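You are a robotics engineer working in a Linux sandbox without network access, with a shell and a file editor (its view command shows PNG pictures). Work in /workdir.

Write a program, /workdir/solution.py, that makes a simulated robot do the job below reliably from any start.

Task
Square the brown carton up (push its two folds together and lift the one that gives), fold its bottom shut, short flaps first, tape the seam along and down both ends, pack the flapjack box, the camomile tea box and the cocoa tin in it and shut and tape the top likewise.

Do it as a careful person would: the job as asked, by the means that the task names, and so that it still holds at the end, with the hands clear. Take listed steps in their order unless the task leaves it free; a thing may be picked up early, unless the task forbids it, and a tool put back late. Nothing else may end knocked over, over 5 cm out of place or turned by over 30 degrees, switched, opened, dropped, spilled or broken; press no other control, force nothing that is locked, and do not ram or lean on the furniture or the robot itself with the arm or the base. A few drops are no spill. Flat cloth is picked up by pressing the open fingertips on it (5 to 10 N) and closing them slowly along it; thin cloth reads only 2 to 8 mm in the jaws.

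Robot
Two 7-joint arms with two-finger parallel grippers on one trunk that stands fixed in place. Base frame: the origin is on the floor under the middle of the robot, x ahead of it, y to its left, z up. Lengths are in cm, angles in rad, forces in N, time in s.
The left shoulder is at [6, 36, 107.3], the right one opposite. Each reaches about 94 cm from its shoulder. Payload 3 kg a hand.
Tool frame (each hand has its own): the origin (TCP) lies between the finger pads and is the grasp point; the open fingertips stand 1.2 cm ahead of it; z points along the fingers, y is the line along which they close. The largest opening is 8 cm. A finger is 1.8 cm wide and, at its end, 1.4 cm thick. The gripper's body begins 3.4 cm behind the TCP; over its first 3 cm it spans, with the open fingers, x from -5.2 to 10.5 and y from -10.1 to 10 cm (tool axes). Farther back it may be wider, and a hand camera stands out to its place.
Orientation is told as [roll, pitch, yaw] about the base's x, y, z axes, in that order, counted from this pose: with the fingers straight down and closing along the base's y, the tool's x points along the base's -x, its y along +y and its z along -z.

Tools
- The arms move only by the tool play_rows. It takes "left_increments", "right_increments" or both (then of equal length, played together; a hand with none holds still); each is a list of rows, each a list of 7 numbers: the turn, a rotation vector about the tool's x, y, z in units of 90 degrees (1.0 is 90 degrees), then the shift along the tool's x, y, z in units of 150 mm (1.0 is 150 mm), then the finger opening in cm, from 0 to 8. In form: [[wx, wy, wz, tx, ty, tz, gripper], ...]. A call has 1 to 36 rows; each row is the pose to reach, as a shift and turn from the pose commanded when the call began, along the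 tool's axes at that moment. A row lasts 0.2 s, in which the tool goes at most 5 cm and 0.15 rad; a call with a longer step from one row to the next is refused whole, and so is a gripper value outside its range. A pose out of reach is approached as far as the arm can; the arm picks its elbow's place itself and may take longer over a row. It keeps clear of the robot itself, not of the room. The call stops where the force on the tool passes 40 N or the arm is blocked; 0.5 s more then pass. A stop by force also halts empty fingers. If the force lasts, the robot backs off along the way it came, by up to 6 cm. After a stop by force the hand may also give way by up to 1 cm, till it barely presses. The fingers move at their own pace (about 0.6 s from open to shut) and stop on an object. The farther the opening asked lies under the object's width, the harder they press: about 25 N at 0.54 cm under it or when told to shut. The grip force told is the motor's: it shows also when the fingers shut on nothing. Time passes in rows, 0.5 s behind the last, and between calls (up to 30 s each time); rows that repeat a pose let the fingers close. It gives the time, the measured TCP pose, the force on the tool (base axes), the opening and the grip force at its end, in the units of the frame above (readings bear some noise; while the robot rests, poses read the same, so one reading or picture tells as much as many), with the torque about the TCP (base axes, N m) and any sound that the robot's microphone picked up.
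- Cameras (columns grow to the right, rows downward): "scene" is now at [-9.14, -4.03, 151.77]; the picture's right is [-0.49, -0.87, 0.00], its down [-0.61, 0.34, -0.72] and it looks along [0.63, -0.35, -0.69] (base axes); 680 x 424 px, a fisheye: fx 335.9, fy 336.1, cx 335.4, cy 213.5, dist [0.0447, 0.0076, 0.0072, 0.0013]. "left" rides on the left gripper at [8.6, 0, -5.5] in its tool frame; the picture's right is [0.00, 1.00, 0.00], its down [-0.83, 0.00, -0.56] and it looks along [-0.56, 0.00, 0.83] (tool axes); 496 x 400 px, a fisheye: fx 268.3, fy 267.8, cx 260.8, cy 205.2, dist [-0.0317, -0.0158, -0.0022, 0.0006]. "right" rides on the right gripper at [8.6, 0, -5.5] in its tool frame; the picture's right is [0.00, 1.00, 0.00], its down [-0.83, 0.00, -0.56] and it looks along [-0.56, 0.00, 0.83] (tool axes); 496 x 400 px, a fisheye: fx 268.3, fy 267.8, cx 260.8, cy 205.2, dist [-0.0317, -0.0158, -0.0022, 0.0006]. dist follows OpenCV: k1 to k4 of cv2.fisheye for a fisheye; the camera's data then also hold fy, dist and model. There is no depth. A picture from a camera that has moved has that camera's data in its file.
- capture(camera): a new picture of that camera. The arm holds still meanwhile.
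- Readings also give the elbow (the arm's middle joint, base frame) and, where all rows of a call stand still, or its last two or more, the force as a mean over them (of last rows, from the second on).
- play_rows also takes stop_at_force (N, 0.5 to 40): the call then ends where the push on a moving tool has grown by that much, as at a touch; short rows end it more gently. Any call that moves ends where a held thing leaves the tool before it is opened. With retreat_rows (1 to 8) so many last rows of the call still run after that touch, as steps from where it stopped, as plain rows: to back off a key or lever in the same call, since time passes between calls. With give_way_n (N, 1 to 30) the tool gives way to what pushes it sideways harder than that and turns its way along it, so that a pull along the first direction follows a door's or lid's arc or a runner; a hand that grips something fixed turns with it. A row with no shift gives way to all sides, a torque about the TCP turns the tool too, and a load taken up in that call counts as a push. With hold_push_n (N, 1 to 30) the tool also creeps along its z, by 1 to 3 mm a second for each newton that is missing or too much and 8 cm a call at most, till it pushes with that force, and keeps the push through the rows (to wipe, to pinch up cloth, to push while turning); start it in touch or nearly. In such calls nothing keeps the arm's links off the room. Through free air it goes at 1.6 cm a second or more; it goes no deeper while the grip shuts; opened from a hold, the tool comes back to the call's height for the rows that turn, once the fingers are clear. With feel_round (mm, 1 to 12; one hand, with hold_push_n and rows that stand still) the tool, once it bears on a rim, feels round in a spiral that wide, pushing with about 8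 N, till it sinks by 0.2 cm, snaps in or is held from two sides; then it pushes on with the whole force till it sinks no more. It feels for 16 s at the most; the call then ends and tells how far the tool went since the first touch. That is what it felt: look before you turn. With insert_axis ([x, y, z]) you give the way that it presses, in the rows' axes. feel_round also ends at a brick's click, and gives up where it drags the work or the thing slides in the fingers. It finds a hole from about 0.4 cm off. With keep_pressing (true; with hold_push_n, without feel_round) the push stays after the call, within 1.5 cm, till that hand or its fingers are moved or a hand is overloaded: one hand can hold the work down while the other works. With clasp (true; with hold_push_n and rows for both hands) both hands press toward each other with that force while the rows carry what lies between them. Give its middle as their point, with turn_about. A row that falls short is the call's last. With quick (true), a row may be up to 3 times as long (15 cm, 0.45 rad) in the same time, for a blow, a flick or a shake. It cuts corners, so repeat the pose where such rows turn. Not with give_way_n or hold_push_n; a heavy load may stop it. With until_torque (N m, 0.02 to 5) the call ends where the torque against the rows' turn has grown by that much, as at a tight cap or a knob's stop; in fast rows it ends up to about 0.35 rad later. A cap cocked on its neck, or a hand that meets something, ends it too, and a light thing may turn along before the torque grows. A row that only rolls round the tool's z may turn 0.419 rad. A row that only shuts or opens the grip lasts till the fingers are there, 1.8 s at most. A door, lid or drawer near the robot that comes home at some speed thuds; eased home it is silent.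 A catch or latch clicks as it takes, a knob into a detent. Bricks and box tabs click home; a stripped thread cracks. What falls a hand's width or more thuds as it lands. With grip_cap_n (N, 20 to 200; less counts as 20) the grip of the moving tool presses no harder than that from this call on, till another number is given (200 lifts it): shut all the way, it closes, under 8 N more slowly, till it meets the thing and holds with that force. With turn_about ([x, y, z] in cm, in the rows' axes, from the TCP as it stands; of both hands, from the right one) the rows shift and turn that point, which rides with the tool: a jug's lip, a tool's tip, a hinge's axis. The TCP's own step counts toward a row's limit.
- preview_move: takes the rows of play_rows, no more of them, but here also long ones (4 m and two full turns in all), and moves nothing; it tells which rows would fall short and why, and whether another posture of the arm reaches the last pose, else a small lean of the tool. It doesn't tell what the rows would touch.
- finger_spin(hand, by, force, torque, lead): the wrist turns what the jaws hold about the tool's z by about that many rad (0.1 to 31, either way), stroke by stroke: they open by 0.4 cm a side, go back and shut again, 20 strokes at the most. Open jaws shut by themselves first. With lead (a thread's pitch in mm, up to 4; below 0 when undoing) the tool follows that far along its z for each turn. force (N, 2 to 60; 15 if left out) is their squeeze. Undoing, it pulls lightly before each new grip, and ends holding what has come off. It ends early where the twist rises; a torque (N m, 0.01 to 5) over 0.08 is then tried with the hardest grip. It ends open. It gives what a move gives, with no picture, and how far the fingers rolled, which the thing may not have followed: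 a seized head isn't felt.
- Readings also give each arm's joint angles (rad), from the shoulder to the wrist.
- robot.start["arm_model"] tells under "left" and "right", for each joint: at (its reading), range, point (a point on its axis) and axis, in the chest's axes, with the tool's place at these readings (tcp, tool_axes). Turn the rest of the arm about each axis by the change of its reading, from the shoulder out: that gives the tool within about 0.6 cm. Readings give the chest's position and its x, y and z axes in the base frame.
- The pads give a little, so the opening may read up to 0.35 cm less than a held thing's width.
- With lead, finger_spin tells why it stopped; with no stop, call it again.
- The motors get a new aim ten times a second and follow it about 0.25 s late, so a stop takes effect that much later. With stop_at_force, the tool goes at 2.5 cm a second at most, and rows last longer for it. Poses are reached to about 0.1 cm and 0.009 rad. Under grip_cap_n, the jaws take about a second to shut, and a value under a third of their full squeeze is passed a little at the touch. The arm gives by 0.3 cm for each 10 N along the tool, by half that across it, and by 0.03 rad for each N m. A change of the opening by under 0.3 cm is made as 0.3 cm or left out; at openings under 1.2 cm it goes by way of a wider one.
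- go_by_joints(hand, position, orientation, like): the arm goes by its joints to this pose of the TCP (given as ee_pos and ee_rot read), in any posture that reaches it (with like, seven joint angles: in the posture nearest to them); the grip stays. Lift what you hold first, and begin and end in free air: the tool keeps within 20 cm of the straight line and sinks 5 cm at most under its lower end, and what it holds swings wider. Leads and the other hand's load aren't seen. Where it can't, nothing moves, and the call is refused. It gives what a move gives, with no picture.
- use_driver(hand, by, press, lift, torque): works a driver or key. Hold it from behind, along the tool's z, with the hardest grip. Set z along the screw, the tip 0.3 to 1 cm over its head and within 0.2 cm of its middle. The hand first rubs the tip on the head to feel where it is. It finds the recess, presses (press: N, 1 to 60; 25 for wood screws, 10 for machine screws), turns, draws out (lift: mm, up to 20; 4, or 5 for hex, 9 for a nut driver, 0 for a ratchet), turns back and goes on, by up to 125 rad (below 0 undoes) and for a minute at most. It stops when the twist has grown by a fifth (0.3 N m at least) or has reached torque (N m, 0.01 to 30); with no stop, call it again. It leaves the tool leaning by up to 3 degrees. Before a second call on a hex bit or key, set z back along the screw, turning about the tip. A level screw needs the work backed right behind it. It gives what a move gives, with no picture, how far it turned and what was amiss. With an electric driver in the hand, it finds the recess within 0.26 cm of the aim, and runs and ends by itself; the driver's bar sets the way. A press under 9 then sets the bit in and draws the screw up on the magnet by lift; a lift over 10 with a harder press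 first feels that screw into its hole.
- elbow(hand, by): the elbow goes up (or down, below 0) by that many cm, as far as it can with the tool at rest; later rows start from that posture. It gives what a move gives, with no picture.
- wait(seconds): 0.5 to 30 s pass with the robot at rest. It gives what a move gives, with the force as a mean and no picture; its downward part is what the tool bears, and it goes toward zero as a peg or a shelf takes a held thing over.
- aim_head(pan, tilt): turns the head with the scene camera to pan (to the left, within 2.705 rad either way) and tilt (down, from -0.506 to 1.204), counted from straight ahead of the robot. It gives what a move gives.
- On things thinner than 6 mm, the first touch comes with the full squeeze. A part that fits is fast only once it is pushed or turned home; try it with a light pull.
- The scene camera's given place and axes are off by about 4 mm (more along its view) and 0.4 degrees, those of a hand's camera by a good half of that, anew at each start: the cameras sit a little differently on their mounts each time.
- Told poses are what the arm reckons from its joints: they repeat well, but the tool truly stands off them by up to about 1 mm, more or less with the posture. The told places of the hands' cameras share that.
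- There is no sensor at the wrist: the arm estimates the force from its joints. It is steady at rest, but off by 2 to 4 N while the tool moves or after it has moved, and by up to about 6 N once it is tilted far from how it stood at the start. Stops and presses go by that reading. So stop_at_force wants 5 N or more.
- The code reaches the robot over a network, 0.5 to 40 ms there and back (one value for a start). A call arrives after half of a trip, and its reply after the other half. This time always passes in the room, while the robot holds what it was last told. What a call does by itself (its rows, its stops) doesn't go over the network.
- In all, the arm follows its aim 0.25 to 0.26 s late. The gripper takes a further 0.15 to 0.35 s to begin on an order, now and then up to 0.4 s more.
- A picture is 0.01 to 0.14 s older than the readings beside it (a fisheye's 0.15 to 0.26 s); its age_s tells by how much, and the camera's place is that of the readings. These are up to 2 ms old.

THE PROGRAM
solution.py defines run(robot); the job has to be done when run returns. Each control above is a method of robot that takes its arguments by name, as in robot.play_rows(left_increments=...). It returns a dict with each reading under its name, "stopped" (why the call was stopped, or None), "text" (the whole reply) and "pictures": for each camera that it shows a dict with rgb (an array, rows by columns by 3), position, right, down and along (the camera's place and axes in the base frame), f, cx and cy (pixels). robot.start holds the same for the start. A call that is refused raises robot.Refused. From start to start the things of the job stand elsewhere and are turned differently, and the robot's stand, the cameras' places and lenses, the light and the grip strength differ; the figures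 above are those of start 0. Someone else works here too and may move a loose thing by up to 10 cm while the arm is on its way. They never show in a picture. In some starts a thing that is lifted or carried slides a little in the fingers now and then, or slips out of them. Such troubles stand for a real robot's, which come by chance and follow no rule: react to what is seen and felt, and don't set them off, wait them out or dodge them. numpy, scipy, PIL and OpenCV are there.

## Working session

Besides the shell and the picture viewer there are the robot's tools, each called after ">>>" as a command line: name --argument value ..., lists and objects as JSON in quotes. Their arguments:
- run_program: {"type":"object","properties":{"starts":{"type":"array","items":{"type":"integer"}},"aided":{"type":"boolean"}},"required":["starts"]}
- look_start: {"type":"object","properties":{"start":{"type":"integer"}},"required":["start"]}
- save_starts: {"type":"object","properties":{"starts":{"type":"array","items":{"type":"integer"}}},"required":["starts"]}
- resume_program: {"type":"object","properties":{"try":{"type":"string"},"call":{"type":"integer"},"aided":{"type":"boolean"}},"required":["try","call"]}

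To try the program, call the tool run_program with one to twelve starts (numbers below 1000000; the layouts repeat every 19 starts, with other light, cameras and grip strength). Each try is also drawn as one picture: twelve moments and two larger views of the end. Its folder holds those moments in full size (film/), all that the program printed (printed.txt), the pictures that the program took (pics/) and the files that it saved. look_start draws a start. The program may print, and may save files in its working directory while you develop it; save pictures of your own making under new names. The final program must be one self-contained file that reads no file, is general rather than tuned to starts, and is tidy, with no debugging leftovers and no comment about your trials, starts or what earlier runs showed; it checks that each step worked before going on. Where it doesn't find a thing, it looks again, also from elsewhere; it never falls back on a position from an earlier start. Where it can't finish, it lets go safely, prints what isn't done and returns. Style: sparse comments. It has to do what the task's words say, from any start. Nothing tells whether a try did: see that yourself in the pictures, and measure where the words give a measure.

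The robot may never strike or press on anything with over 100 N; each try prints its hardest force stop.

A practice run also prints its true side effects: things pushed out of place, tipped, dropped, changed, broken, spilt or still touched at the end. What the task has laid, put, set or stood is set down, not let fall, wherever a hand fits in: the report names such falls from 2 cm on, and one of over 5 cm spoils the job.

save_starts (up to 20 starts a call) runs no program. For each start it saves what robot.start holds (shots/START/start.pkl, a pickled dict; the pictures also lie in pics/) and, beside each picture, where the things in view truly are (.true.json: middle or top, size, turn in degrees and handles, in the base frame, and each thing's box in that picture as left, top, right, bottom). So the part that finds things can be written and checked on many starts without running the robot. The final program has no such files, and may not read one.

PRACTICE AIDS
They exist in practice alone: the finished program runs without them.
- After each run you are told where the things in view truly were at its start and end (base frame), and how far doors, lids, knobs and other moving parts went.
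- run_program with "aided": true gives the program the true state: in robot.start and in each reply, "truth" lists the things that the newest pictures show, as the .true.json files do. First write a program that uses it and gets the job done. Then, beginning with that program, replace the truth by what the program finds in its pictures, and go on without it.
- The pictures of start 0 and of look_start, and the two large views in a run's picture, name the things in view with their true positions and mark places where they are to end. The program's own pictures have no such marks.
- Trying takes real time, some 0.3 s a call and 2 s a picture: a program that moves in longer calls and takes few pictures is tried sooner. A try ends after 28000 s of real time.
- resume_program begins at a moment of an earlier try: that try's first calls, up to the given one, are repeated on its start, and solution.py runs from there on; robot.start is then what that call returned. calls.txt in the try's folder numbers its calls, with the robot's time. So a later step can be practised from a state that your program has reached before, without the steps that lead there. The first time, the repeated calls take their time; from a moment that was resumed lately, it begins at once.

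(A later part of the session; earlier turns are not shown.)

>>> run_program --starts '[111,112,113,114,115,116,117,118,119,120,121,122]' --aided false

```text
start 111: the program ran to its end; ended at 1056 s after 487 calls; force stops 0; side effects: none; picture: runs/099_start111/film.png
truly, at the start (base frame, cm): brown carton middle [69.0, -30.2, 74.2], turned -85.0 degrees; flapjack box middle [69.4, -3.5, 76.1], turned 75.0 degrees; brown carton inside top [64.0, -30.7, 81.8], turned -85.0 degrees; camomile tea box middle [69.4, 13.3, 76.4], turned -134.0 degrees; cocoa tin middle [53.3, -3.2, 76.8], turned 31.0 degrees; brown carton front bottom flap middle [59.6, -31.1, 74.2], turned to 0.0 degrees (shut 90.0, open 0.0); brown carton back bottom flap middle [61.0, -46.0, 75.1], turned to 0.0 degrees (shut 90.0, open 0.0); brown carton left bottom flap middle [59.7, -27.5, 74.8], turned to 0.0 degrees (shut 90.0, open 0.0)
truly, at the end (base frame, cm): brown carton middle [58.4, -9.8, 79.7], turned 146.0 degrees; brown carton right top flap middle [56.4, 0.9, 84.9], turned to 89.9 degrees (shut 90.0, open 0.0); brown carton back top flap middle [64.3, 0.1, 85.3], turned to 90.2 degrees (shut 90.0, open 0.0); brown carton right wall middle [53.1, 2.9, 79.7], turned to 87.5 degrees (shut 90.0, open 0.0); brown carton back wall middle [66.4, 3.3, 79.7], turned to 92.5 degrees (shut 90.0, open 0.0); brown carton front top flap middle [60.6, -6.7, 85.3], turned to 90.2 degrees (shut 90.0, open 0.0); brown carton left top flap middle [68.5, -7.5, 84.9], turned to 89.9 degrees (shut 90.0, open 0.0)
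truly, parts that move: brown carton front bottom flap turns from 90 (shut) to 0 (open) degrees: 0 at the start, -1.4 to 90.3 on the way, 90 at the end; brown carton back bottom flap turns from 90 (shut) to 0 (open) degrees: 0 at the start, -5.9 to 90.3 on the way, 90 at the end; brown carton left bottom flap turns from 90 (shut) to 0 (open) degrees: 0 at the start, 0 to 108.9 on the way, 89.7 at the end; brown carton back wall turns from 90 (shut) to 0 (open) degrees: 178 at the start, 89.5 to 178 on the way, 92.5 at the end; brown carton left wall turns from 90 (shut) to 0 (open) degrees: 2 at the start, 2 to 90.5 on the way, 87.5 at the end; brown carton back top flap turns from 90 (shut) to 0 (open) degrees: 0 at the start, -112.4 to 90.3 on the way, 90.2 at the end; brown carton front top flap turns from 90 (shut) to 0 (open) degrees: 0 at the start, -114.5 to 90.3 on the way, 90.2 at the end; brown carton left top flap turns from 90 (shut) to 0 (open) degrees: 0 at the start, 0 to 111.9 on the way, 89.9 at the end
Trouble: a thing slipped out of the left hand
The carton is packed and taped.

start 112: the program ran to its end; ended at 966 s after 421 calls; force stops 0; side effects: none; picture: runs/099_start112/film.png
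truly, at the start (base frame, cm): flapjack box middle [59.2, 14.5, 76.1], turned -151.0 degrees; brown carton inside top [72.8, -17.6, 81.8], turned -132.0 degrees; camomile tea box middle [76.8, 4.6, 76.4], turned 124.0 degrees; cocoa tin middle [56.4, -13.4, 76.8], turned -89.0 degrees; brown carton right bottom flap middle [57.5, -28.7, 74.4], turned to -0.0 degrees (shut 90.0, open 0.0); brown carton back bottom flap middle [59.5, -25.9, 75.1], turned to 0.0 degrees (shut 90.0, open 0.0); brown carton back wall middle [66.5, -32.1, 75.1], turned to 178.0 degrees (shut 90.0, open 0.0); brown carton back top flap middle [73.5, -38.3, 75.1], turned to 0.0 degrees (shut 90.0, open 0.0); brown carton front bottom flap middle [69.4, -14.6, 74.2], turned to 0.0 degrees (shut 90.0, open 0.0); brown carton left bottom flap middle [72.1, -12.3, 74.8], turned to 0.0 degrees (shut 90.0, open 0.0)
truly, at the end (base frame, cm): brown carton middle [61.9, -11.8, 85.3], turned 62.0 degrees; flapjack box middle [56.2, 31.9, 76.1], turned 95.0 degrees; camomile tea box middle [75.0, 32.7, 76.4], turned 90.0 degrees; cocoa tin middle [65.4, 32.9, 76.8], turned -118.0 degrees; brown carton left top flap middle [57.2, -1.3, 96.5], turned to 0.0 degrees (shut 90.0, open 0.0); brown carton back top flap middle [60.7, 6.2, 85.4], turned to -0.8 degrees (shut 90.0, open 0.0); brown carton left wall middle [65.2, -5.4, 96.5], turned to 87.4 degrees (shut 90.0, open 0.0); brown carton back wall middle [69.0, 1.8, 85.4], turned to 92.6 degrees (shut 90.0, open 0.0); brown carton front top flap middle [53.6, -7.4, 85.3], turned to 1.4 degrees (shut 90.0, open 0.0); brown carton front bottom flap middle [68.6, -11.0, 85.5], turned to 90.2 degrees (shut 90.0, open 0.0); red tape gun middle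 [70.1, -62.8, 76.9], turned -14.0 degrees; brown carton right top flap middle [57.7, -0.4, 74.3], turned to 1.2 degrees (shut 90.0, open 0.0)
truly, parts that move: brown carton right bottom flap turns from 90 (shut) to 0 (open) degrees: -0 at the start, -0 to 104.7 on the way, 89.9 at the end; brown carton back bottom flap turns from 90 (shut) to 0 (open) degrees: 0 at the start, -6.1 to 90.3 on the way, 90.2 at the end; brown carton back wall turns from 90 (shut) to 0 (open) degrees: 178 at the start, 87.3 to 178 on the way, 92.6 at the end; brown carton back top flap turns from 90 (shut) to 0 (open) degrees: 0 at the start, -0.8 to 2.5 on the way, -0.8 at the end; brown carton front bottom flap turns from 90 (shut) to 0 (open) degrees: 0 at the start, -1.5 to 90.3 on the way, 90.2 at the end; brown carton left bottom flap turns from 90 (shut) to 0 (open) degrees: 0 at the start, 0 to 109.5 on the way, 89.9 at the end; brown carton left wall turns from 90 (shut) to 0 (open) degrees: 2 at the start, 2 to 92.7 on the way, 87.4 at the end; brown carton left top flap turns from 90 (shut) to 0 (open) degrees: 0 at the start, 0 to 0 on the way, 0 at the end
Trouble: a thing slipped out of the left hand
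Trouble: the left hand missed its hold
Trouble: a thing slipped out of the left hand
Trouble: the carton is not to be seen
Trouble: the carton is not to be seen
Trouble: the carton is not to be seen
Trouble: the right hand fell short
Trouble: the carton is not to be seen
Trouble: the carton is not to be seen
Not done: open its top; pack the three things; raise the top flaps; shut and tape the top; put the tape gun back

start 113: the program ran to its end; ended at 963 s after 440 calls; force stops 0; side effects: none; picture: runs/099_start113/film.png
truly, at the start (base frame, cm): brown carton middle [64.1, -24.8, 74.2], turned -67.0 degrees; flapjack box middle [66.6, 19.5, 76.1], turned 26.0 degrees; brown carton inside top [59.6, -26.7, 81.8], turned -67.0 degrees; camomile tea box middle [82.1, 7.9, 76.4], turned -139.0 degrees; cocoa tin middle [69.7, 4.4, 76.8], turned -72.0 degrees; brown carton back bottom flap middle [61.4, -42.2, 75.1], turned to 0.0 degrees (shut 90.0, open 0.0); brown carton front bottom flap middle [55.5, -28.5, 74.2], turned to 0.0 degrees (shut 90.0, open 0.0); brown carton left bottom flap middle [54.5, -25.1, 74.8], turned to 0.0 degrees (shut 90.0, open 0.0); brown carton back wall middle [70.0, -38.5, 75.1], turned to 178.0 degrees (shut 90.0, open 0.0); brown carton left wall middle [62.7, -21.5, 74.8], turned to 2.0 degrees (shut 90.0, open 0.0); brown carton back top flap middle [78.6, -34.8, 75.1], turned to 0.0 degrees (shut 90.0, open 0.0); brown carton front top flap middle [72.7, -21.1, 74.2], turned to 0.0 degrees (shut 90.0, open 0.0); brown carton left top flap middle [71.0, -18.0, 74.8], turned to 0.0 degrees (shut 90.0, open 0.0); red tape gun middle [74.4, -58.0, 76.9], turned 17.0 degrees
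truly, at the end (base frame, cm): brown carton middle [59.1, -9.3, 79.7], turned 149.0 degrees; brown carton right top flap middle [56.6, 1.3, 84.9], turned to 89.9 degrees (shut 90.0, open 0.0); brown carton back top flap middle [64.5, 0.8, 85.3], turned to 90.2 degrees (shut 90.0, open 0.0); brown carton right wall middle [53.2, 3.2, 79.7], turned to 87.5 degrees (shut 90.0, open 0.0); brown carton back wall middle [66.5, 4.1, 79.7], turned to 92.5 degrees (shut 90.0, open 0.0); brown carton front top flap middle [61.1, -6.1, 85.3], turned to 90.2 degrees (shut 90.0, open 0.0); red tape gun middle [74.6, -57.9, 76.9], turned 17.0 degrees; brown carton left top flap middle [69.0, -6.6, 84.9], turned to 89.9 degrees (shut 90.0, open 0.0)
truly, parts that move: brown carton back bottom flap turns from 90 (shut) to 0 (open) degrees: 0 at the start, -5.6 to 90.3 on the way, 90 at the end; brown carton front bottom flap turns from 90 (shut) to 0 (open) degrees: 0 at the start, -1.5 to 90.3 on the way, 90 at the end; brown carton left bottom flap turns from 90 (shut) to 0 (open) degrees: 0 at the start, 0 to 108.1 on the way, 89.7 at the end; brown carton back wall turns from 90 (shut) to 0 (open) degrees: 178 at the start, 88.4 to 178 on the way, 92.5 at the end; brown carton left wall turns from 90 (shut) to 0 (open) degrees: 2 at the start, 2 to 91.6 on the way, 87.5 at the end; brown carton back top flap turns from 90 (shut) to 0 (open) degrees: 0 at the start, -113.8 to 90.3 on the way, 90.2 at the end; brown carton front top flap turns from 90 (shut) to 0 (open) degrees: 0 at the start, -113.4 to 90.3 on the way, 90.2 at the end; brown carton left top flap turns from 90 (shut) to 0 (open) degrees: 0 at the start, 0 to 111 on the way, 89.9 at the end
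The carton is packed and taped.

start 114: the program ran to its end; ended at 303 s after 145 calls; force stops 4, the hardest at 46 N; side effects: none; picture: runs/099_start114/film.png
truly, at the start (base frame, cm): flapjack box middle [78.9, 4.9, 76.1], turned 88.0 degrees; brown carton inside top [69.0, -18.2, 81.8], turned -99.0 degrees; camomile tea box middle [89.8, 18.7, 76.4], turned 162.0 degrees; cocoa tin middle [64.2, 3.4, 76.8], turned -133.0 degrees; brown carton back bottom flap middle [62.4, -32.4, 75.1], turned to 0.0 degrees (shut 90.0, open 0.0); brown carton back wall middle [71.7, -33.8, 75.1], turned to 178.0 degrees (shut 90.0, open 0.0); brown carton front bottom flap middle [64.6, -17.6, 74.2], turned to 0.0 degrees (shut 90.0, open 0.0); brown carton left bottom flap middle [65.5, -14.2, 74.8], turned to 0.0 degrees (shut 90.0, open 0.0); brown carton left wall middle [74.4, -15.5, 74.8], turned to 2.0 degrees (shut 90.0, open 0.0); brown carton back top flap middle [80.9, -35.2, 75.1], turned to 0.0 degrees (shut 90.0, open 0.0); brown carton front top flap middle [83.2, -20.4, 74.2], turned to 0.0 degrees (shut 90.0, open 0.0); brown carton left top flap middle [83.3, -16.9, 74.8], turned to 0.0 degrees (shut 90.0, open 0.0); red tape gun middle [76.4, -55.2, 76.9], turned 17.0 degrees
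truly, at the end (base frame, cm): brown carton middle [67.7, 14.6, 74.2], turned -94.0 degrees; flapjack box middle [69.7, 35.1, 76.1], turned 92.0 degrees; brown carton inside top [62.7, 14.9, 81.8], turned -94.0 degrees; camomile tea box middle [78.5, 32.4, 76.4], turned 92.0 degrees; cocoa tin middle [59.2, 33.3, 76.8], turned -162.0 degrees; brown carton left bottom flap middle [59.1, 20.3, 78.9], turned to 0.0 degrees (shut 90.0, open 0.0); brown carton left wall middle [68.1, 19.6, 78.9], turned to 36.0 degrees (shut 90.0, open 0.0); brown carton back bottom flap middle [57.4, 3.2, 83.4], turned to 0.1 degrees (shut 90.0, open 0.0); brown carton front bottom flap middle [58.3, 15.3, 74.2], turned to 0.1 degrees (shut 90.0, open 0.0); brown carton back wall middle [66.7, 2.5, 83.4], turned to 144.0 degrees (shut 90.0, open 0.0); brown carton left top flap middle [77.0, 18.9, 78.9], turned to 0.0 degrees (shut 90.0, open 0.0); brown carton back top flap middle [76.1, 1.7, 83.4], turned to 0.1 degrees (shut 90.0, open 0.0); brown carton right bottom flap middle [57.4, -1.8, 78.6], turned to 0.2 degrees (shut 90.0, open 0.0); red tape gun middle [76.4, -55.2, 76.9], turned 17.0 degrees; brown carton right wall middle [66.3, -2.6, 78.6], turned to 36.0 degrees (shut 90.0, open 0.0); brown carton right top flap middle [75.3, -3.3, 78.6], turned to 0.1 degrees (shut 90.0, open 0.0)
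truly, parts that move: brown carton back bottom flap turns from 90 (shut) to 0 (open) degrees: 0 at the start, 0 to 0.1 on the way, 0.1 at the end; brown carton back wall turns from 90 (shut) to 0 (open) degrees: 178 at the start, 89.8 to 178 on the way, 144 at the end; brown carton front bottom flap turns from 90 (shut) to 0 (open) degrees: 0 at the start, 0 to 0.1 on the way, 0.1 at the end; brown carton left bottom flap turns from 90 (shut) to 0 (open) degrees: 0 at the start, 0 to 0 on the way, 0 at the end; brown carton left wall turns from 90 (shut) to 0 (open) degrees: 2 at the start, 2 to 90.2 on the way, 36 at the end; brown carton back top flap turns from 90 (shut) to 0 (open) degrees: 0 at the start, 0 to 0.1 on the way, 0.1 at the end; brown carton front top flap turns from 90 (shut) to 0 (open) degrees: 0 at the start, 0 to 0.1 on the way, 0.1 at the end; brown carton left top flap turns from 90 (shut) to 0 (open) degrees: 0 at the start, 0 to 0 on the way, 0 at the end
Trouble: stopped in row 2 (left hand): the force on the tool passed its limit at 40 N (the readings are from after the stop); the commanded pose is now the measured one
Trouble: the carton did not open
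Trouble: the carton did not open
Trouble: stopped in row 2 (left hand): the force on the tool passed its limit at 46 N (the readings are from after the stop); the commanded pose is now the measured one
Trouble: stopped in row 29 (left hand): the force on the tool passed its limit at 40 N (the readings are from after the stop); the commanded pose is now the measured one
Trouble: stopped in row 3 (left hand): the force on the tool passed its limit at 44 N (the readings are from after the stop); the commanded pose is now the measured one
Not done: square the carton up; shut and tape the bottom; turn the carton over; open its top; pack the three things; raise the top flaps; shut and tape the top; put the tape gun back

start 115: the program ran to its end; ended at 1317 s after 622 calls; force stops 0; side effects: none; picture: runs/099_start115/film.png
truly, at the start (base frame, cm): brown carton middle [66.6, -15.1, 74.2], turned -87.0 degrees; flapjack box middle [71.8, 6.3, 76.1], turned 152.0 degrees; brown carton inside top [61.7, -15.3, 81.8], turned -87.0 degrees; camomile tea box middle [86.4, 13.5, 76.4], turned -152.0 degrees; cocoa tin middle [60.6, 16.3, 76.8], turned 78.0 degrees; brown carton back bottom flap middle [58.1, -30.5, 75.1], turned to 0.0 degrees (shut 90.0, open 0.0); brown carton front bottom flap middle [57.3, -15.6, 74.2], turned to 0.0 degrees (shut 90.0, open 0.0); brown carton back wall middle [67.5, -30.0, 75.1], turned to 178.0 degrees (shut 90.0, open 0.0); brown carton left bottom flap middle [57.5, -12.0, 74.8], turned to 0.0 degrees (shut 90.0, open 0.0); brown carton left wall middle [66.4, -11.5, 74.8], turned to 2.0 degrees (shut 90.0, open 0.0); brown carton back top flap middle [76.8, -29.5, 75.1], turned to 0.0 degrees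 (shut 90.0, open 0.0); brown carton left top flap middle [75.4, -11.0, 74.8], turned to 0.0 degrees (shut 90.0, open 0.0); brown carton front top flap middle [76.0, -14.5, 74.2], turned to 0.0 degrees (shut 90.0, open 0.0)
truly, at the end (base frame, cm): brown carton middle [58.9, -10.0, 79.7], turned 150.0 degrees; brown carton right top flap middle [56.1, 0.6, 84.9], turned to 89.9 degrees (shut 90.0, open 0.0); brown carton back top flap middle [64.1, 0.4, 85.3], turned to 90.2 degrees (shut 90.0, open 0.0); brown carton right wall middle [52.7, 2.4, 79.7], turned to 87.4 degrees (shut 90.0, open 0.0); brown carton back wall middle [66.0, 3.7, 79.7], turned to 92.6 degrees (shut 90.0, open 0.0); brown carton front top flap middle [60.8, -6.7, 85.3], turned to 90.2 degrees (shut 90.0, open 0.0); brown carton left top flap middle [68.8, -6.9, 84.9], turned to 89.9 degrees (shut 90.0, open 0.0); red tape gun middle [81.7, -57.9, 76.9], turned 29.0 degrees
truly, parts that move: brown carton back bottom flap turns from 90 (shut) to 0 (open) degrees: 0 at the start, -5.6 to 90.3 on the way, 90 at the end; brown carton front bottom flap turns from 90 (shut) to 0 (open) degrees: 0 at the start, -1.5 to 90.3 on the way, 90 at the end; brown carton back wall turns from 90 (shut) to 0 (open) degrees: 178 at the start, 89.6 to 178 on the way, 92.6 at the end; brown carton left bottom flap turns from 90 (shut) to 0 (open) degrees: 0 at the start, 0 to 115.3 on the way, 89.7 at the end; brown carton left wall turns from 90 (shut) to 0 (open) degrees: 2 at the start, 2 to 90.4 on the way, 87.4 at the end; brown carton back top flap turns from 90 (shut) to 0 (open) degrees: 0 at the start, -113.3 to 90.3 on the way, 90.2 at the end; brown carton left top flap turns from 90 (shut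) to 0 (open) degrees: 0 at the start, 0 to 111.5 on the way, 89.9 at the end; brown carton front top flap turns from 90 (shut) to 0 (open) degrees: 0 at the start, -114.8 to 90.3 on the way, 90.2 at the end
Trouble: something is in the way of the left hand
Trouble: the left hand fell short
Trouble: a thing slipped out of the left hand
Trouble: the tape gun has slid
The carton is packed and taped.

start 116: the program ran to its end; ended at 1031 s after 471 calls; force stops 0; side effects: none; picture: runs/099_start116/film.png
truly, at the start (base frame, cm): brown carton middle [68.2, -26.1, 74.2], turned -61.0 degrees; flapjack box middle [71.5, -3.9, 76.1], turned -164.0 degrees; brown carton inside top [63.8, -28.5, 81.8], turned -61.0 degrees; camomile tea box middle [80.5, 12.3, 76.4], turned -65.0 degrees; cocoa tin middle [67.8, 16.7, 76.8], turned 122.0 degrees; brown carton front bottom flap middle [60.0, -30.7, 74.2], turned to 0.0 degrees (shut 90.0, open 0.0); brown carton back bottom flap middle [67.3, -43.8, 75.1], turned to 0.0 degrees (shut 90.0, open 0.0); brown carton left bottom flap middle [58.6, -27.5, 74.8], turned to 0.0 degrees (shut 90.0, open 0.0); brown carton back wall middle [75.5, -39.2, 75.1], turned to 178.0 degrees (shut 90.0, open 0.0); brown carton left wall middle [66.4, -23.1, 74.8], turned to 2.0 degrees (shut 90.0, open 0.0); brown carton left top flap middle [74.3, -18.6, 74.8], turned to 0.0 degrees (shut 90.0, open 0.0); brown carton front top flap middle [76.3, -21.5, 74.2], turned to 0.0 degrees (shut 90.0, open 0.0); brown carton back top flap middle [83.7, -34.6, 75.1], turned to 0.0 degrees (shut 90.0, open 0.0)
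truly, at the end (base frame, cm): brown carton middle [58.1, -9.7, 79.7], turned 152.0 degrees; brown carton right top flap middle [55.0, 0.8, 84.9], turned to 89.9 degrees (shut 90.0, open 0.0); brown carton back top flap middle [63.1, 0.7, 85.3], turned to 90.2 degrees (shut 90.0, open 0.0); brown carton back wall middle [64.9, 4.1, 79.7], turned to 92.0 degrees (shut 90.0, open 0.0); brown carton right wall middle [51.6, 2.5, 79.7], turned to 88.0 degrees (shut 90.0, open 0.0); brown carton front top flap middle [59.9, -6.3, 85.3], turned to 90.2 degrees (shut 90.0, open 0.0); brown carton left top flap middle [67.9, -6.4, 84.9], turned to 89.9 degrees (shut 90.0, open 0.0)
truly, parts that move: brown carton front bottom flap turns from 90 (shut) to 0 (open) degrees: 0 at the start, -1.6 to 90.3 on the way, 90 at the end; brown carton back bottom flap turns from 90 (shut) to 0 (open) degrees: 0 at the start, -4.9 to 90.3 on the way, 90 at the end; brown carton left bottom flap turns from 90 (shut) to 0 (open) degrees: 0 at the start, 0 to 109.7 on the way, 89.7 at the end; brown carton back wall turns from 90 (shut) to 0 (open) degrees: 178 at the start, 88.9 to 178 on the way, 92 at the end; brown carton left wall turns from 90 (shut) to 0 (open) degrees: 2 at the start, 2 to 91.1 on the way, 88 at the end; brown carton left top flap turns from 90 (shut) to 0 (open) degrees: 0 at the start, 0 to 111 on the way, 89.9 at the end; brown carton front top flap turns from 90 (shut) to 0 (open) degrees: 0 at the start, -114.6 to 90.3 on the way, 90.2 at the end; brown carton back top flap turns from 90 (shut) to 0 (open) degrees: 0 at the start, -113.4 to 90.3 on the way, 90.2 at the end
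Trouble: a thing slipped out of the left hand
The carton is packed and taped.

start 117: the program ran to its end; ended at 1121 s after 523 calls; force stops 0; side effects: none; picture: runs/099_start117/film.png
truly, at the start (base frame, cm): brown carton middle [72.8, -25.9, 74.2], turned -74.0 degrees; flapjack box middle [68.9, 16.9, 76.1], turned 23.0 degrees; brown carton inside top [68.1, -27.3, 81.8], turned -74.0 degrees; camomile tea box middle [71.8, -5.4, 76.4], turned 74.0 degrees; cocoa tin middle [60.9, -2.8, 76.8], turned -109.0 degrees; brown carton left bottom flap middle [63.2, -25.0, 74.8], turned to 0.0 degrees (shut 90.0, open 0.0); brown carton front bottom flap middle [63.8, -28.5, 74.2], turned to 0.0 degrees (shut 90.0, open 0.0); brown carton back bottom flap middle [68.0, -42.9, 75.1], turned to 0.0 degrees (shut 90.0, open 0.0); brown carton right bottom flap middle [69.4, -46.2, 74.4], turned to -0.0 degrees (shut 90.0, open 0.0); brown carton left wall middle [71.9, -22.5, 74.8], turned to 2.0 degrees (shut 90.0, open 0.0); brown carton back wall middle [77.0, -40.3, 75.1], turned to 178.0 degrees (shut 90.0, open 0.0)
truly, at the end (base frame, cm): brown carton middle [58.2, -9.4, 79.7], turned 150.0 degrees; brown carton right top flap middle [55.4, 1.3, 84.9], turned to 89.9 degrees (shut 90.0, open 0.0); brown carton back top flap middle [63.4, 0.9, 85.3], turned to 90.2 degrees (shut 90.0, open 0.0); brown carton right wall middle [52.0, 3.0, 79.7], turned to 87.5 degrees (shut 90.0, open 0.0); brown carton back wall middle [65.3, 4.3, 79.7], turned to 92.5 degrees (shut 90.0, open 0.0); brown carton front top flap middle [60.1, -6.1, 85.3], turned to 90.2 degrees (shut 90.0, open 0.0); brown carton left top flap middle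 [68.0, -6.4, 84.9], turned to 89.9 degrees (shut 90.0, open 0.0); red tape gun middle [71.1, -65.9, 76.9], turned 22.0 degrees
truly, parts that move: brown carton left bottom flap turns from 90 (shut) to 0 (open) degrees: 0 at the start, 0 to 110.3 on the way, 89.7 at the end; brown carton front bottom flap turns from 90 (shut) to 0 (open) degrees: 0 at the start, -1.4 to 90.3 on the way, 90 at the end; brown carton back bottom flap turns from 90 (shut) to 0 (open) degrees: 0 at the start, -6.1 to 90.3 on the way, 90 at the end; brown carton right bottom flap turns from 90 (shut) to 0 (open) degrees: -0 at the start, -0 to 110 on the way, 89.8 at the end; brown carton left wall turns from 90 (shut) to 0 (open) degrees: 2 at the start, 2 to 90.3 on the way, 87.5 at the end; brown carton back wall turns from 90 (shut) to 0 (open) degrees: 178 at the start, 89.7 to 178 on the way, 92.5 at the end; brown carton back top flap turns from 90 (shut) to 0 (open) degrees: 0 at the start, -112.5 to 90.3 on the way, 90.2 at the end; brown carton left top flap turns from 90 (shut) to 0 (open) degrees: 0 at the start, 0 to 113.8 on the way, 89.9 at the end
Trouble: a thing slipped out of the left hand
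Trouble: the tape gun has slid
The carton is packed and taped.

start 118: the program ran to its end; ended at 1065 s after 506 calls; force stops 0; side effects: none; picture: runs/099_start118/film.png
truly, at the start (base frame, cm): brown carton middle [70.1, -21.3, 74.2], turned -75.0 degrees; flapjack box middle [58.6, 4.1, 76.1], turned 122.0 degrees; brown carton inside top [65.3, -22.6, 81.8], turned -75.0 degrees; camomile tea box middle [78.7, 17.1, 76.4], turned 166.0 degrees; cocoa tin middle [69.6, 1.5, 76.8], turned 38.0 degrees; brown carton back bottom flap middle [64.9, -38.2, 75.1], turned to 0.0 degrees (shut 90.0, open 0.0); brown carton front bottom flap middle [61.1, -23.7, 74.2], turned to 0.0 degrees (shut 90.0, open 0.0); brown carton left bottom flap middle [60.5, -20.2, 74.8], turned to 0.0 degrees (shut 90.0, open 0.0); brown carton back wall middle [74.0, -35.8, 75.1], turned to 178.0 degrees (shut 90.0, open 0.0); brown carton left wall middle [69.2, -17.9, 74.8], turned to 2.0 degrees (shut 90.0, open 0.0); brown carton back top flap middle [83.1, -33.4, 75.1], turned to 0.0 degrees (shut 90.0, open 0.0); brown carton front top flap middle [79.2, -18.9, 74.2], turned to 0.0 degrees (shut 90.0, open 0.0); brown carton left top flap middle [77.9, -15.6, 74.8], turned to 0.0 degrees (shut 90.0, open 0.0)
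truly, at the end (base frame, cm): brown carton middle [58.4, -8.9, 79.7], turned 146.0 degrees; brown carton right top flap middle [56.4, 1.9, 84.9], turned to 89.9 degrees (shut 90.0, open 0.0); brown carton back top flap middle [64.3, 1.0, 85.3], turned to 90.2 degrees (shut 90.0, open 0.0); brown carton right wall middle [53.1, 3.9, 79.7], turned to 87.4 degrees (shut 90.0, open 0.0); brown carton back wall middle [66.4, 4.2, 79.7], turned to 92.6 degrees (shut 90.0, open 0.0); brown carton front top flap middle [60.5, -5.7, 85.3], turned to 90.2 degrees (shut 90.0, open 0.0); brown carton left top flap middle [68.4, -6.6, 84.9], turned to 89.9 degrees (shut 90.0, open 0.0); red tape gun middle [77.2, -60.4, 76.9], turned -6.0 degrees
truly, parts that move: brown carton back bottom flap turns from 90 (shut) to 0 (open) degrees: 0 at the start, -5.5 to 90.3 on the way, 90 at the end; brown carton front bottom flap turns from 90 (shut) to 0 (open) degrees: 0 at the start, -1.5 to 90.3 on the way, 90 at the end; brown carton left bottom flap turns from 90 (shut) to 0 (open) degrees: 0 at the start, 0 to 112.7 on the way, 89.7 at the end; brown carton back wall turns from 90 (shut) to 0 (open) degrees: 178 at the start, 88.7 to 178 on the way, 92.6 at the end; brown carton left wall turns from 90 (shut) to 0 (open) degrees: 2 at the start, 2 to 91.3 on the way, 87.4 at the end; brown carton back top flap turns from 90 (shut) to 0 (open) degrees: 0 at the start, -113.7 to 90.3 on the way, 90.2 at the end; brown carton front top flap turns from 90 (shut) to 0 (open) degrees: 0 at the start, -114.4 to 90.3 on the way, 90.2 at the end; brown carton left top flap turns from 90 (shut) to 0 (open) degrees: 0 at the start, 0 to 111.7 on the way, 89.9 at the end
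Trouble: something is in the way of the left hand
Trouble: a thing slipped out of the left hand
Trouble: a thing slipped out of the left hand
Trouble: a thing slipped out of the left hand
The carton is packed and taped.

start 119: the program ran to its end; ended at 995 s after 454 calls; force stops 0; side effects: none; picture: runs/099_start119/film.png
truly, at the start (base frame, cm): brown carton middle [62.4, -8.4, 74.2], turned -82.0 degrees; flapjack box middle [80.8, 0.2, 76.1], turned 94.0 degrees; brown carton inside top [57.5, -9.1, 81.8], turned -82.0 degrees; camomile tea box middle [78.5, 18.8, 76.4], turned -139.0 degrees; cocoa tin middle [55.6, 9.0, 76.8], turned 161.0 degrees; brown carton back bottom flap middle [55.3, -24.6, 75.1], turned to 0.0 degrees (shut 90.0, open 0.0); brown carton front bottom flap middle [53.1, -9.8, 74.2], turned to 0.0 degrees (shut 90.0, open 0.0); brown carton left bottom flap middle [53.0, -6.2, 74.8], turned to 0.0 degrees (shut 90.0, open 0.0); brown carton back wall middle [64.6, -23.2, 75.1], turned to 178.0 degrees (shut 90.0, open 0.0); brown carton left wall middle [61.9, -4.9, 74.8], turned to 2.0 degrees (shut 90.0, open 0.0); brown carton left top flap middle [70.8, -3.6, 74.8], turned to 0.0 degrees (shut 90.0, open 0.0); brown carton back top flap middle [73.9, -21.8, 75.1], turned to 0.0 degrees (shut 90.0, open 0.0); brown carton front top flap middle [71.7, -7.0, 74.2], turned to 0.0 degrees (shut 90.0, open 0.0)
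truly, at the end (base frame, cm): brown carton middle [58.8, -9.6, 79.7], turned 151.0 degrees; brown carton right top flap middle [55.8, 0.9, 84.9], turned to 89.9 degrees (shut 90.0, open 0.0); brown carton back top flap middle [63.8, 0.8, 85.3], turned to 90.2 degrees (shut 90.0, open 0.0); brown carton right wall middle [52.4, 2.6, 79.7], turned to 87.4 degrees (shut 90.0, open 0.0); brown carton back wall middle [65.6, 4.2, 79.7], turned to 92.6 degrees (shut 90.0, open 0.0); brown carton front top flap middle [60.6, -6.3, 85.3], turned to 90.2 degrees (shut 90.0, open 0.0); red tape gun middle [70.0, -62.0, 76.9], turned 1.0 degrees; brown carton left top flap middle [68.6, -6.4, 84.9], turned to 89.9 degrees (shut 90.0, open 0.0)
truly, parts that move: brown carton back bottom flap turns from 90 (shut) to 0 (open) degrees: 0 at the start, -5 to 90.3 on the way, 90 at the end; brown carton front bottom flap turns from 90 (shut) to 0 (open) degrees: 0 at the start, -1.5 to 90.3 on the way, 90 at the end; brown carton left bottom flap turns from 90 (shut) to 0 (open) degrees: 0 at the start, 0 to 109.7 on the way, 89.7 at the end; brown carton back wall turns from 90 (shut) to 0 (open) degrees: 178 at the start, 88.6 to 178 on the way, 92.6 at the end; brown carton left wall turns from 90 (shut) to 0 (open) degrees: 2 at the start, 2 to 91.4 on the way, 87.4 at the end; brown carton left top flap turns from 90 (shut) to 0 (open) degrees: 0 at the start, 0 to 113.5 on the way, 89.9 at the end; brown carton back top flap turns from 90 (shut) to 0 (open) degrees: 0 at the start, -114.6 to 90.3 on the way, 90.2 at the end; brown carton front top flap turns from 90 (shut) to 0 (open) degrees: 0 at the start, -115.7 to 90.3 on the way, 90.2 at the end
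The carton is packed and taped.

start 120: the program ran to its end; ended at 1023 s after 467 calls; force stops 0; side effects: none; picture: runs/099_start120/film.png
truly, at the start (base frame, cm): flapjack box middle [79.0, 14.0, 76.1], turned -83.0 degrees; brown carton inside top [70.6, -10.2, 81.8], turned -122.0 degrees; camomile tea box middle [92.0, 15.1, 76.4], turned -123.0 degrees; cocoa tin middle [60.7, 12.8, 76.8], turned 177.0 degrees; brown carton back wall middle [66.8, -25.5, 75.1], turned to 178.0 degrees (shut 90.0, open 0.0); brown carton back bottom flap middle [58.8, -20.5, 75.1], turned to 0.0 degrees (shut 90.0, open 0.0); brown carton back top flap middle [74.7, -30.5, 75.1], turned to 0.0 degrees (shut 90.0, open 0.0); brown carton front bottom flap middle [66.8, -7.8, 74.2], turned to 0.0 degrees (shut 90.0, open 0.0); brown carton left wall middle [76.6, -9.8, 74.8], turned to 2.0 degrees (shut 90.0, open 0.0); brown carton left bottom flap middle [69.0, -5.0, 74.8], turned to 0.0 degrees (shut 90.0, open 0.0); brown carton front top flap middle [82.7, -17.8, 74.2], turned to 0.0 degrees (shut 90.0, open 0.0); brown carton left top flap middle [84.2, -14.6, 74.8], turned to 0.0 degrees (shut 90.0, open 0.0); red tape gun middle [84.3, -45.5, 76.9], turned 11.0 degrees
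truly, at the end (base frame, cm): brown carton middle [57.5, -8.9, 79.7], turned 150.0 degrees; brown carton right top flap middle [54.9, 1.6, 84.9], turned to 89.9 degrees (shut 90.0, open 0.0); brown carton back top flap middle [63.0, 1.3, 85.3], turned to 90.2 degrees (shut 90.0, open 0.0); brown carton right wall middle [51.5, 3.4, 79.7], turned to 88.4 degrees (shut 90.0, open 0.0); brown carton back wall middle [64.9, 4.6, 79.7], turned to 91.6 degrees (shut 90.0, open 0.0); brown carton front top flap middle [59.4, -5.6, 85.3], turned to 90.2 degrees (shut 90.0, open 0.0); brown carton left top flap middle [67.5, -6.0, 84.9], turned to 89.9 degrees (shut 90.0, open 0.0); red tape gun middle [83.9, -45.6, 76.9], turned 12.0 degrees
truly, parts that move: brown carton back wall turns from 90 (shut) to 0 (open) degrees: 178 at the start, 89.1 to 178 on the way, 91.6 at the end; brown carton back bottom flap turns from 90 (shut) to 0 (open) degrees: 0 at the start, -4.9 to 90.3 on the way, 90 at the end; brown carton back top flap turns from 90 (shut) to 0 (open) degrees: 0 at the start, -113.2 to 90.3 on the way, 90.2 at the end; brown carton front bottom flap turns from 90 (shut) to 0 (open) degrees: 0 at the start, -1.5 to 90.3 on the way, 90 at the end; brown carton left wall turns from 90 (shut) to 0 (open) degrees: 2 at the start, 2 to 90.9 on the way, 88.4 at the end; brown carton left bottom flap turns from 90 (shut) to 0 (open) degrees: 0 at the start, 0 to 108.9 on the way, 89.7 at the end; brown carton front top flap turns from 90 (shut) to 0 (open) degrees: 0 at the start, -114.2 to 90.3 on the way, 90.2 at the end; brown carton left top flap turns from 90 (shut) to 0 (open) degrees: 0 at the start, 0 to 112.7 on the way, 89.9 at the end
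The carton is packed and taped.

start 121: the program ran to its end; ended at 995 s after 460 calls; force stops 0; side effects: none; picture: runs/099_start121/film.png
truly, at the start (base frame, cm): brown carton middle [73.7, -20.0, 74.2], turned -111.0 degrees; flapjack box middle [62.6, 9.3, 76.1], turned 64.0 degrees; brown carton inside top [69.1, -18.2, 81.8], turned -111.0 degrees; camomile tea box middle [77.1, 1.4, 76.4], turned 166.0 degrees; cocoa tin middle [51.3, 10.5, 76.8], turned 155.0 degrees; brown carton right bottom flap middle [58.7, -33.9, 74.4], turned to -0.0 degrees (shut 90.0, open 0.0); brown carton back bottom flap middle [59.6, -30.5, 75.1], turned to 0.0 degrees (shut 90.0, open 0.0); brown carton back wall middle [68.3, -33.9, 75.1], turned to 178.0 degrees (shut 90.0, open 0.0); brown carton back top flap middle [77.1, -37.3, 75.1], turned to 0.0 degrees (shut 90.0, open 0.0); brown carton front bottom flap middle [65.0, -16.6, 74.2], turned to 0.0 degrees (shut 90.0, open 0.0); brown carton left bottom flap middle [66.6, -13.4, 74.8], turned to 0.0 degrees (shut 90.0, open 0.0); red tape gun middle [77.7, -53.4, 76.9], turned 12.0 degrees; brown carton left wall middle [75.0, -16.7, 74.8], turned to 2.0 degrees (shut 90.0, open 0.0); brown carton front top flap middle [82.5, -23.4, 74.2], turned to 0.0 degrees (shut 90.0, open 0.0); brown carton left top flap middle [83.4, -19.9, 74.8], turned to 0.0 degrees (shut 90.0, open 0.0)
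truly, at the end (base frame, cm): brown carton middle [59.1, -9.9, 79.7], turned 152.0 degrees; brown carton right top flap middle [56.0, 0.6, 84.9], turned to 89.9 degrees (shut 90.0, open 0.0); brown carton back top flap middle [64.0, 0.5, 85.3], turned to 90.2 degrees (shut 90.0, open 0.0); brown carton right wall middle [52.6, 2.3, 79.7], turned to 87.6 degrees (shut 90.0, open 0.0); brown carton back wall middle [65.8, 3.9, 79.7], turned to 92.4 degrees (shut 90.0, open 0.0); brown carton front top flap middle [60.9, -6.6, 85.3], turned to 90.2 degrees (shut 90.0, open 0.0); brown carton left top flap middle [68.9, -6.6, 84.9], turned to 89.9 degrees (shut 90.0, open 0.0); red tape gun middle [78.2, -53.2, 76.9], turned 12.0 degrees
truly, parts that move: brown carton right bottom flap turns from 90 (shut) to 0 (open) degrees: -0 at the start, -0 to 108.7 on the way, 89.8 at the end; brown carton back bottom flap turns from 90 (shut) to 0 (open) degrees: 0 at the start, -5.2 to 90.3 on the way, 90 at the end; brown carton back wall turns from 90 (shut) to 0 (open) degrees: 178 at the start, 88.9 to 178 on the way, 92.4 at the end; brown carton back top flap turns from 90 (shut) to 0 (open) degrees: 0 at the start, -114.2 to 90.3 on the way, 90.2 at the end; brown carton front bottom flap turns from 90 (shut) to 0 (open) degrees: 0 at the start, -1.8 to 90.3 on the way, 90 at the end; brown carton left bottom flap turns from 90 (shut) to 0 (open) degrees: 0 at the start, 0 to 109 on the way, 89.7 at the end; brown carton left wall turns from 90 (shut) to 0 (open) degrees: 2 at the start, 2 to 91.1 on the way, 87.6 at the end; brown carton front top flap turns from 90 (shut) to 0 (open) degrees: 0 at the start, -114.3 to 90.3 on the way, 90.2 at the end
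The carton is packed and taped.

start 122: the program ran to its end; ended at 958 s after 439 calls; force stops 0; side effects: none; picture: runs/099_start122/film.png
truly, at the start (base frame, cm): brown carton middle [62.4, -13.0, 74.2], turned -86.0 degrees; flapjack box middle [73.8, 20.5, 76.1], turned -177.0 degrees; brown carton inside top [57.5, -13.4, 81.8], turned -86.0 degrees; camomile tea box middle [82.0, 0.7, 76.4], turned 142.0 degrees; cocoa tin middle [67.7, 6.5, 76.8], turned -36.0 degrees; brown carton back bottom flap middle [54.0, -28.6, 75.1], turned to 0.0 degrees (shut 90.0, open 0.0); brown carton back wall middle [63.4, -28.0, 75.1], turned to 178.0 degrees (shut 90.0, open 0.0); brown carton back top flap middle [72.8, -27.4, 75.1], turned to 0.0 degrees (shut 90.0, open 0.0); brown carton front bottom flap middle [53.1, -13.6, 74.2], turned to 0.0 degrees (shut 90.0, open 0.0); brown carton left bottom flap middle [53.2, -10.1, 74.8], turned to 0.0 degrees (shut 90.0, open 0.0); brown carton left wall middle [62.2, -9.5, 74.8], turned to 2.0 degrees (shut 90.0, open 0.0); brown carton front top flap middle [71.8, -12.4, 74.2], turned to 0.0 degrees (shut 90.0, open 0.0); brown carton left top flap middle [71.2, -8.9, 74.8], turned to 0.0 degrees (shut 90.0, open 0.0); red tape gun middle [79.1, -55.8, 76.9], turned 8.0 degrees
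truly, at the end (base frame, cm): brown carton middle [58.3, -9.1, 79.7], turned 151.0 degrees; brown carton right top flap middle [55.4, 1.5, 84.9], turned to 89.9 degrees (shut 90.0, open 0.0); brown carton back top flap middle [63.4, 1.3, 85.3], turned to 90.2 degrees (shut 90.0, open 0.0); brown carton right wall middle [52.0, 3.2, 79.7], turned to 87.6 degrees (shut 90.0, open 0.0); brown carton back wall middle [65.2, 4.7, 79.7], turned to 92.4 degrees (shut 90.0, open 0.0); brown carton front top flap middle [60.2, -5.7, 85.3], turned to 90.2 degrees (shut 90.0, open 0.0); brown carton left top flap middle [68.2, -5.9, 84.9], turned to 89.9 degrees (shut 90.0, open 0.0); red tape gun middle [79.0, -55.9, 76.9], turned 9.0 degrees
truly, parts that move: brown carton back bottom flap turns from 90 (shut) to 0 (open) degrees: 0 at the start, -6 to 90.3 on the way, 90 at the end; brown carton back wall turns from 90 (shut) to 0 (open) degrees: 178 at the start, 88.9 to 178 on the way, 92.4 at the end; brown carton back top flap turns from 90 (shut) to 0 (open) degrees: 0 at the start, -113 to 90.3 on the way, 90.2 at the end; brown carton front bottom flap turns from 90 (shut) to 0 (open) degrees: 0 at the start, -1.5 to 90.3 on the way, 90 at the end; brown carton left bottom flap turns from 90 (shut) to 0 (open) degrees: 0 at the start, 0 to 109.6 on the way, 89.7 at the end; brown carton left wall turns from 90 (shut) to 0 (open) degrees: 2 at the start, 2 to 91.1 on the way, 87.6 at the end; brown carton front top flap turns from 90 (shut) to 0 (open) degrees: 0 at the start, -114.8 to 90.3 on the way, 90.2 at the end; brown carton left top flap turns from 90 (shut) to 0 (open) degrees: 0 at the start, 0 to 112.2 on the way, 89.9 at the end
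The carton is packed and taped.
```

```bash
cd /workdir; ls; ls runs | tail -15; wc -l src/*.py
```

```text
dev
mk.py
pics
runs
shots
solution.py
src
start0
098_start109
098_start110
098_start99
099_start111
099_start112
099_start113
099_start114
099_start115
099_start116
099_start117
099_start118
099_start119
099_start120
099_start121
099_start122
  273 src/a_base.py
  105 src/b_things.py
  406 src/c_see.py
    9 src/c_truth.py
  973 src/d_job.py
   12 src/e_run.py
  163 src/z_dev.py
 1941 total
```

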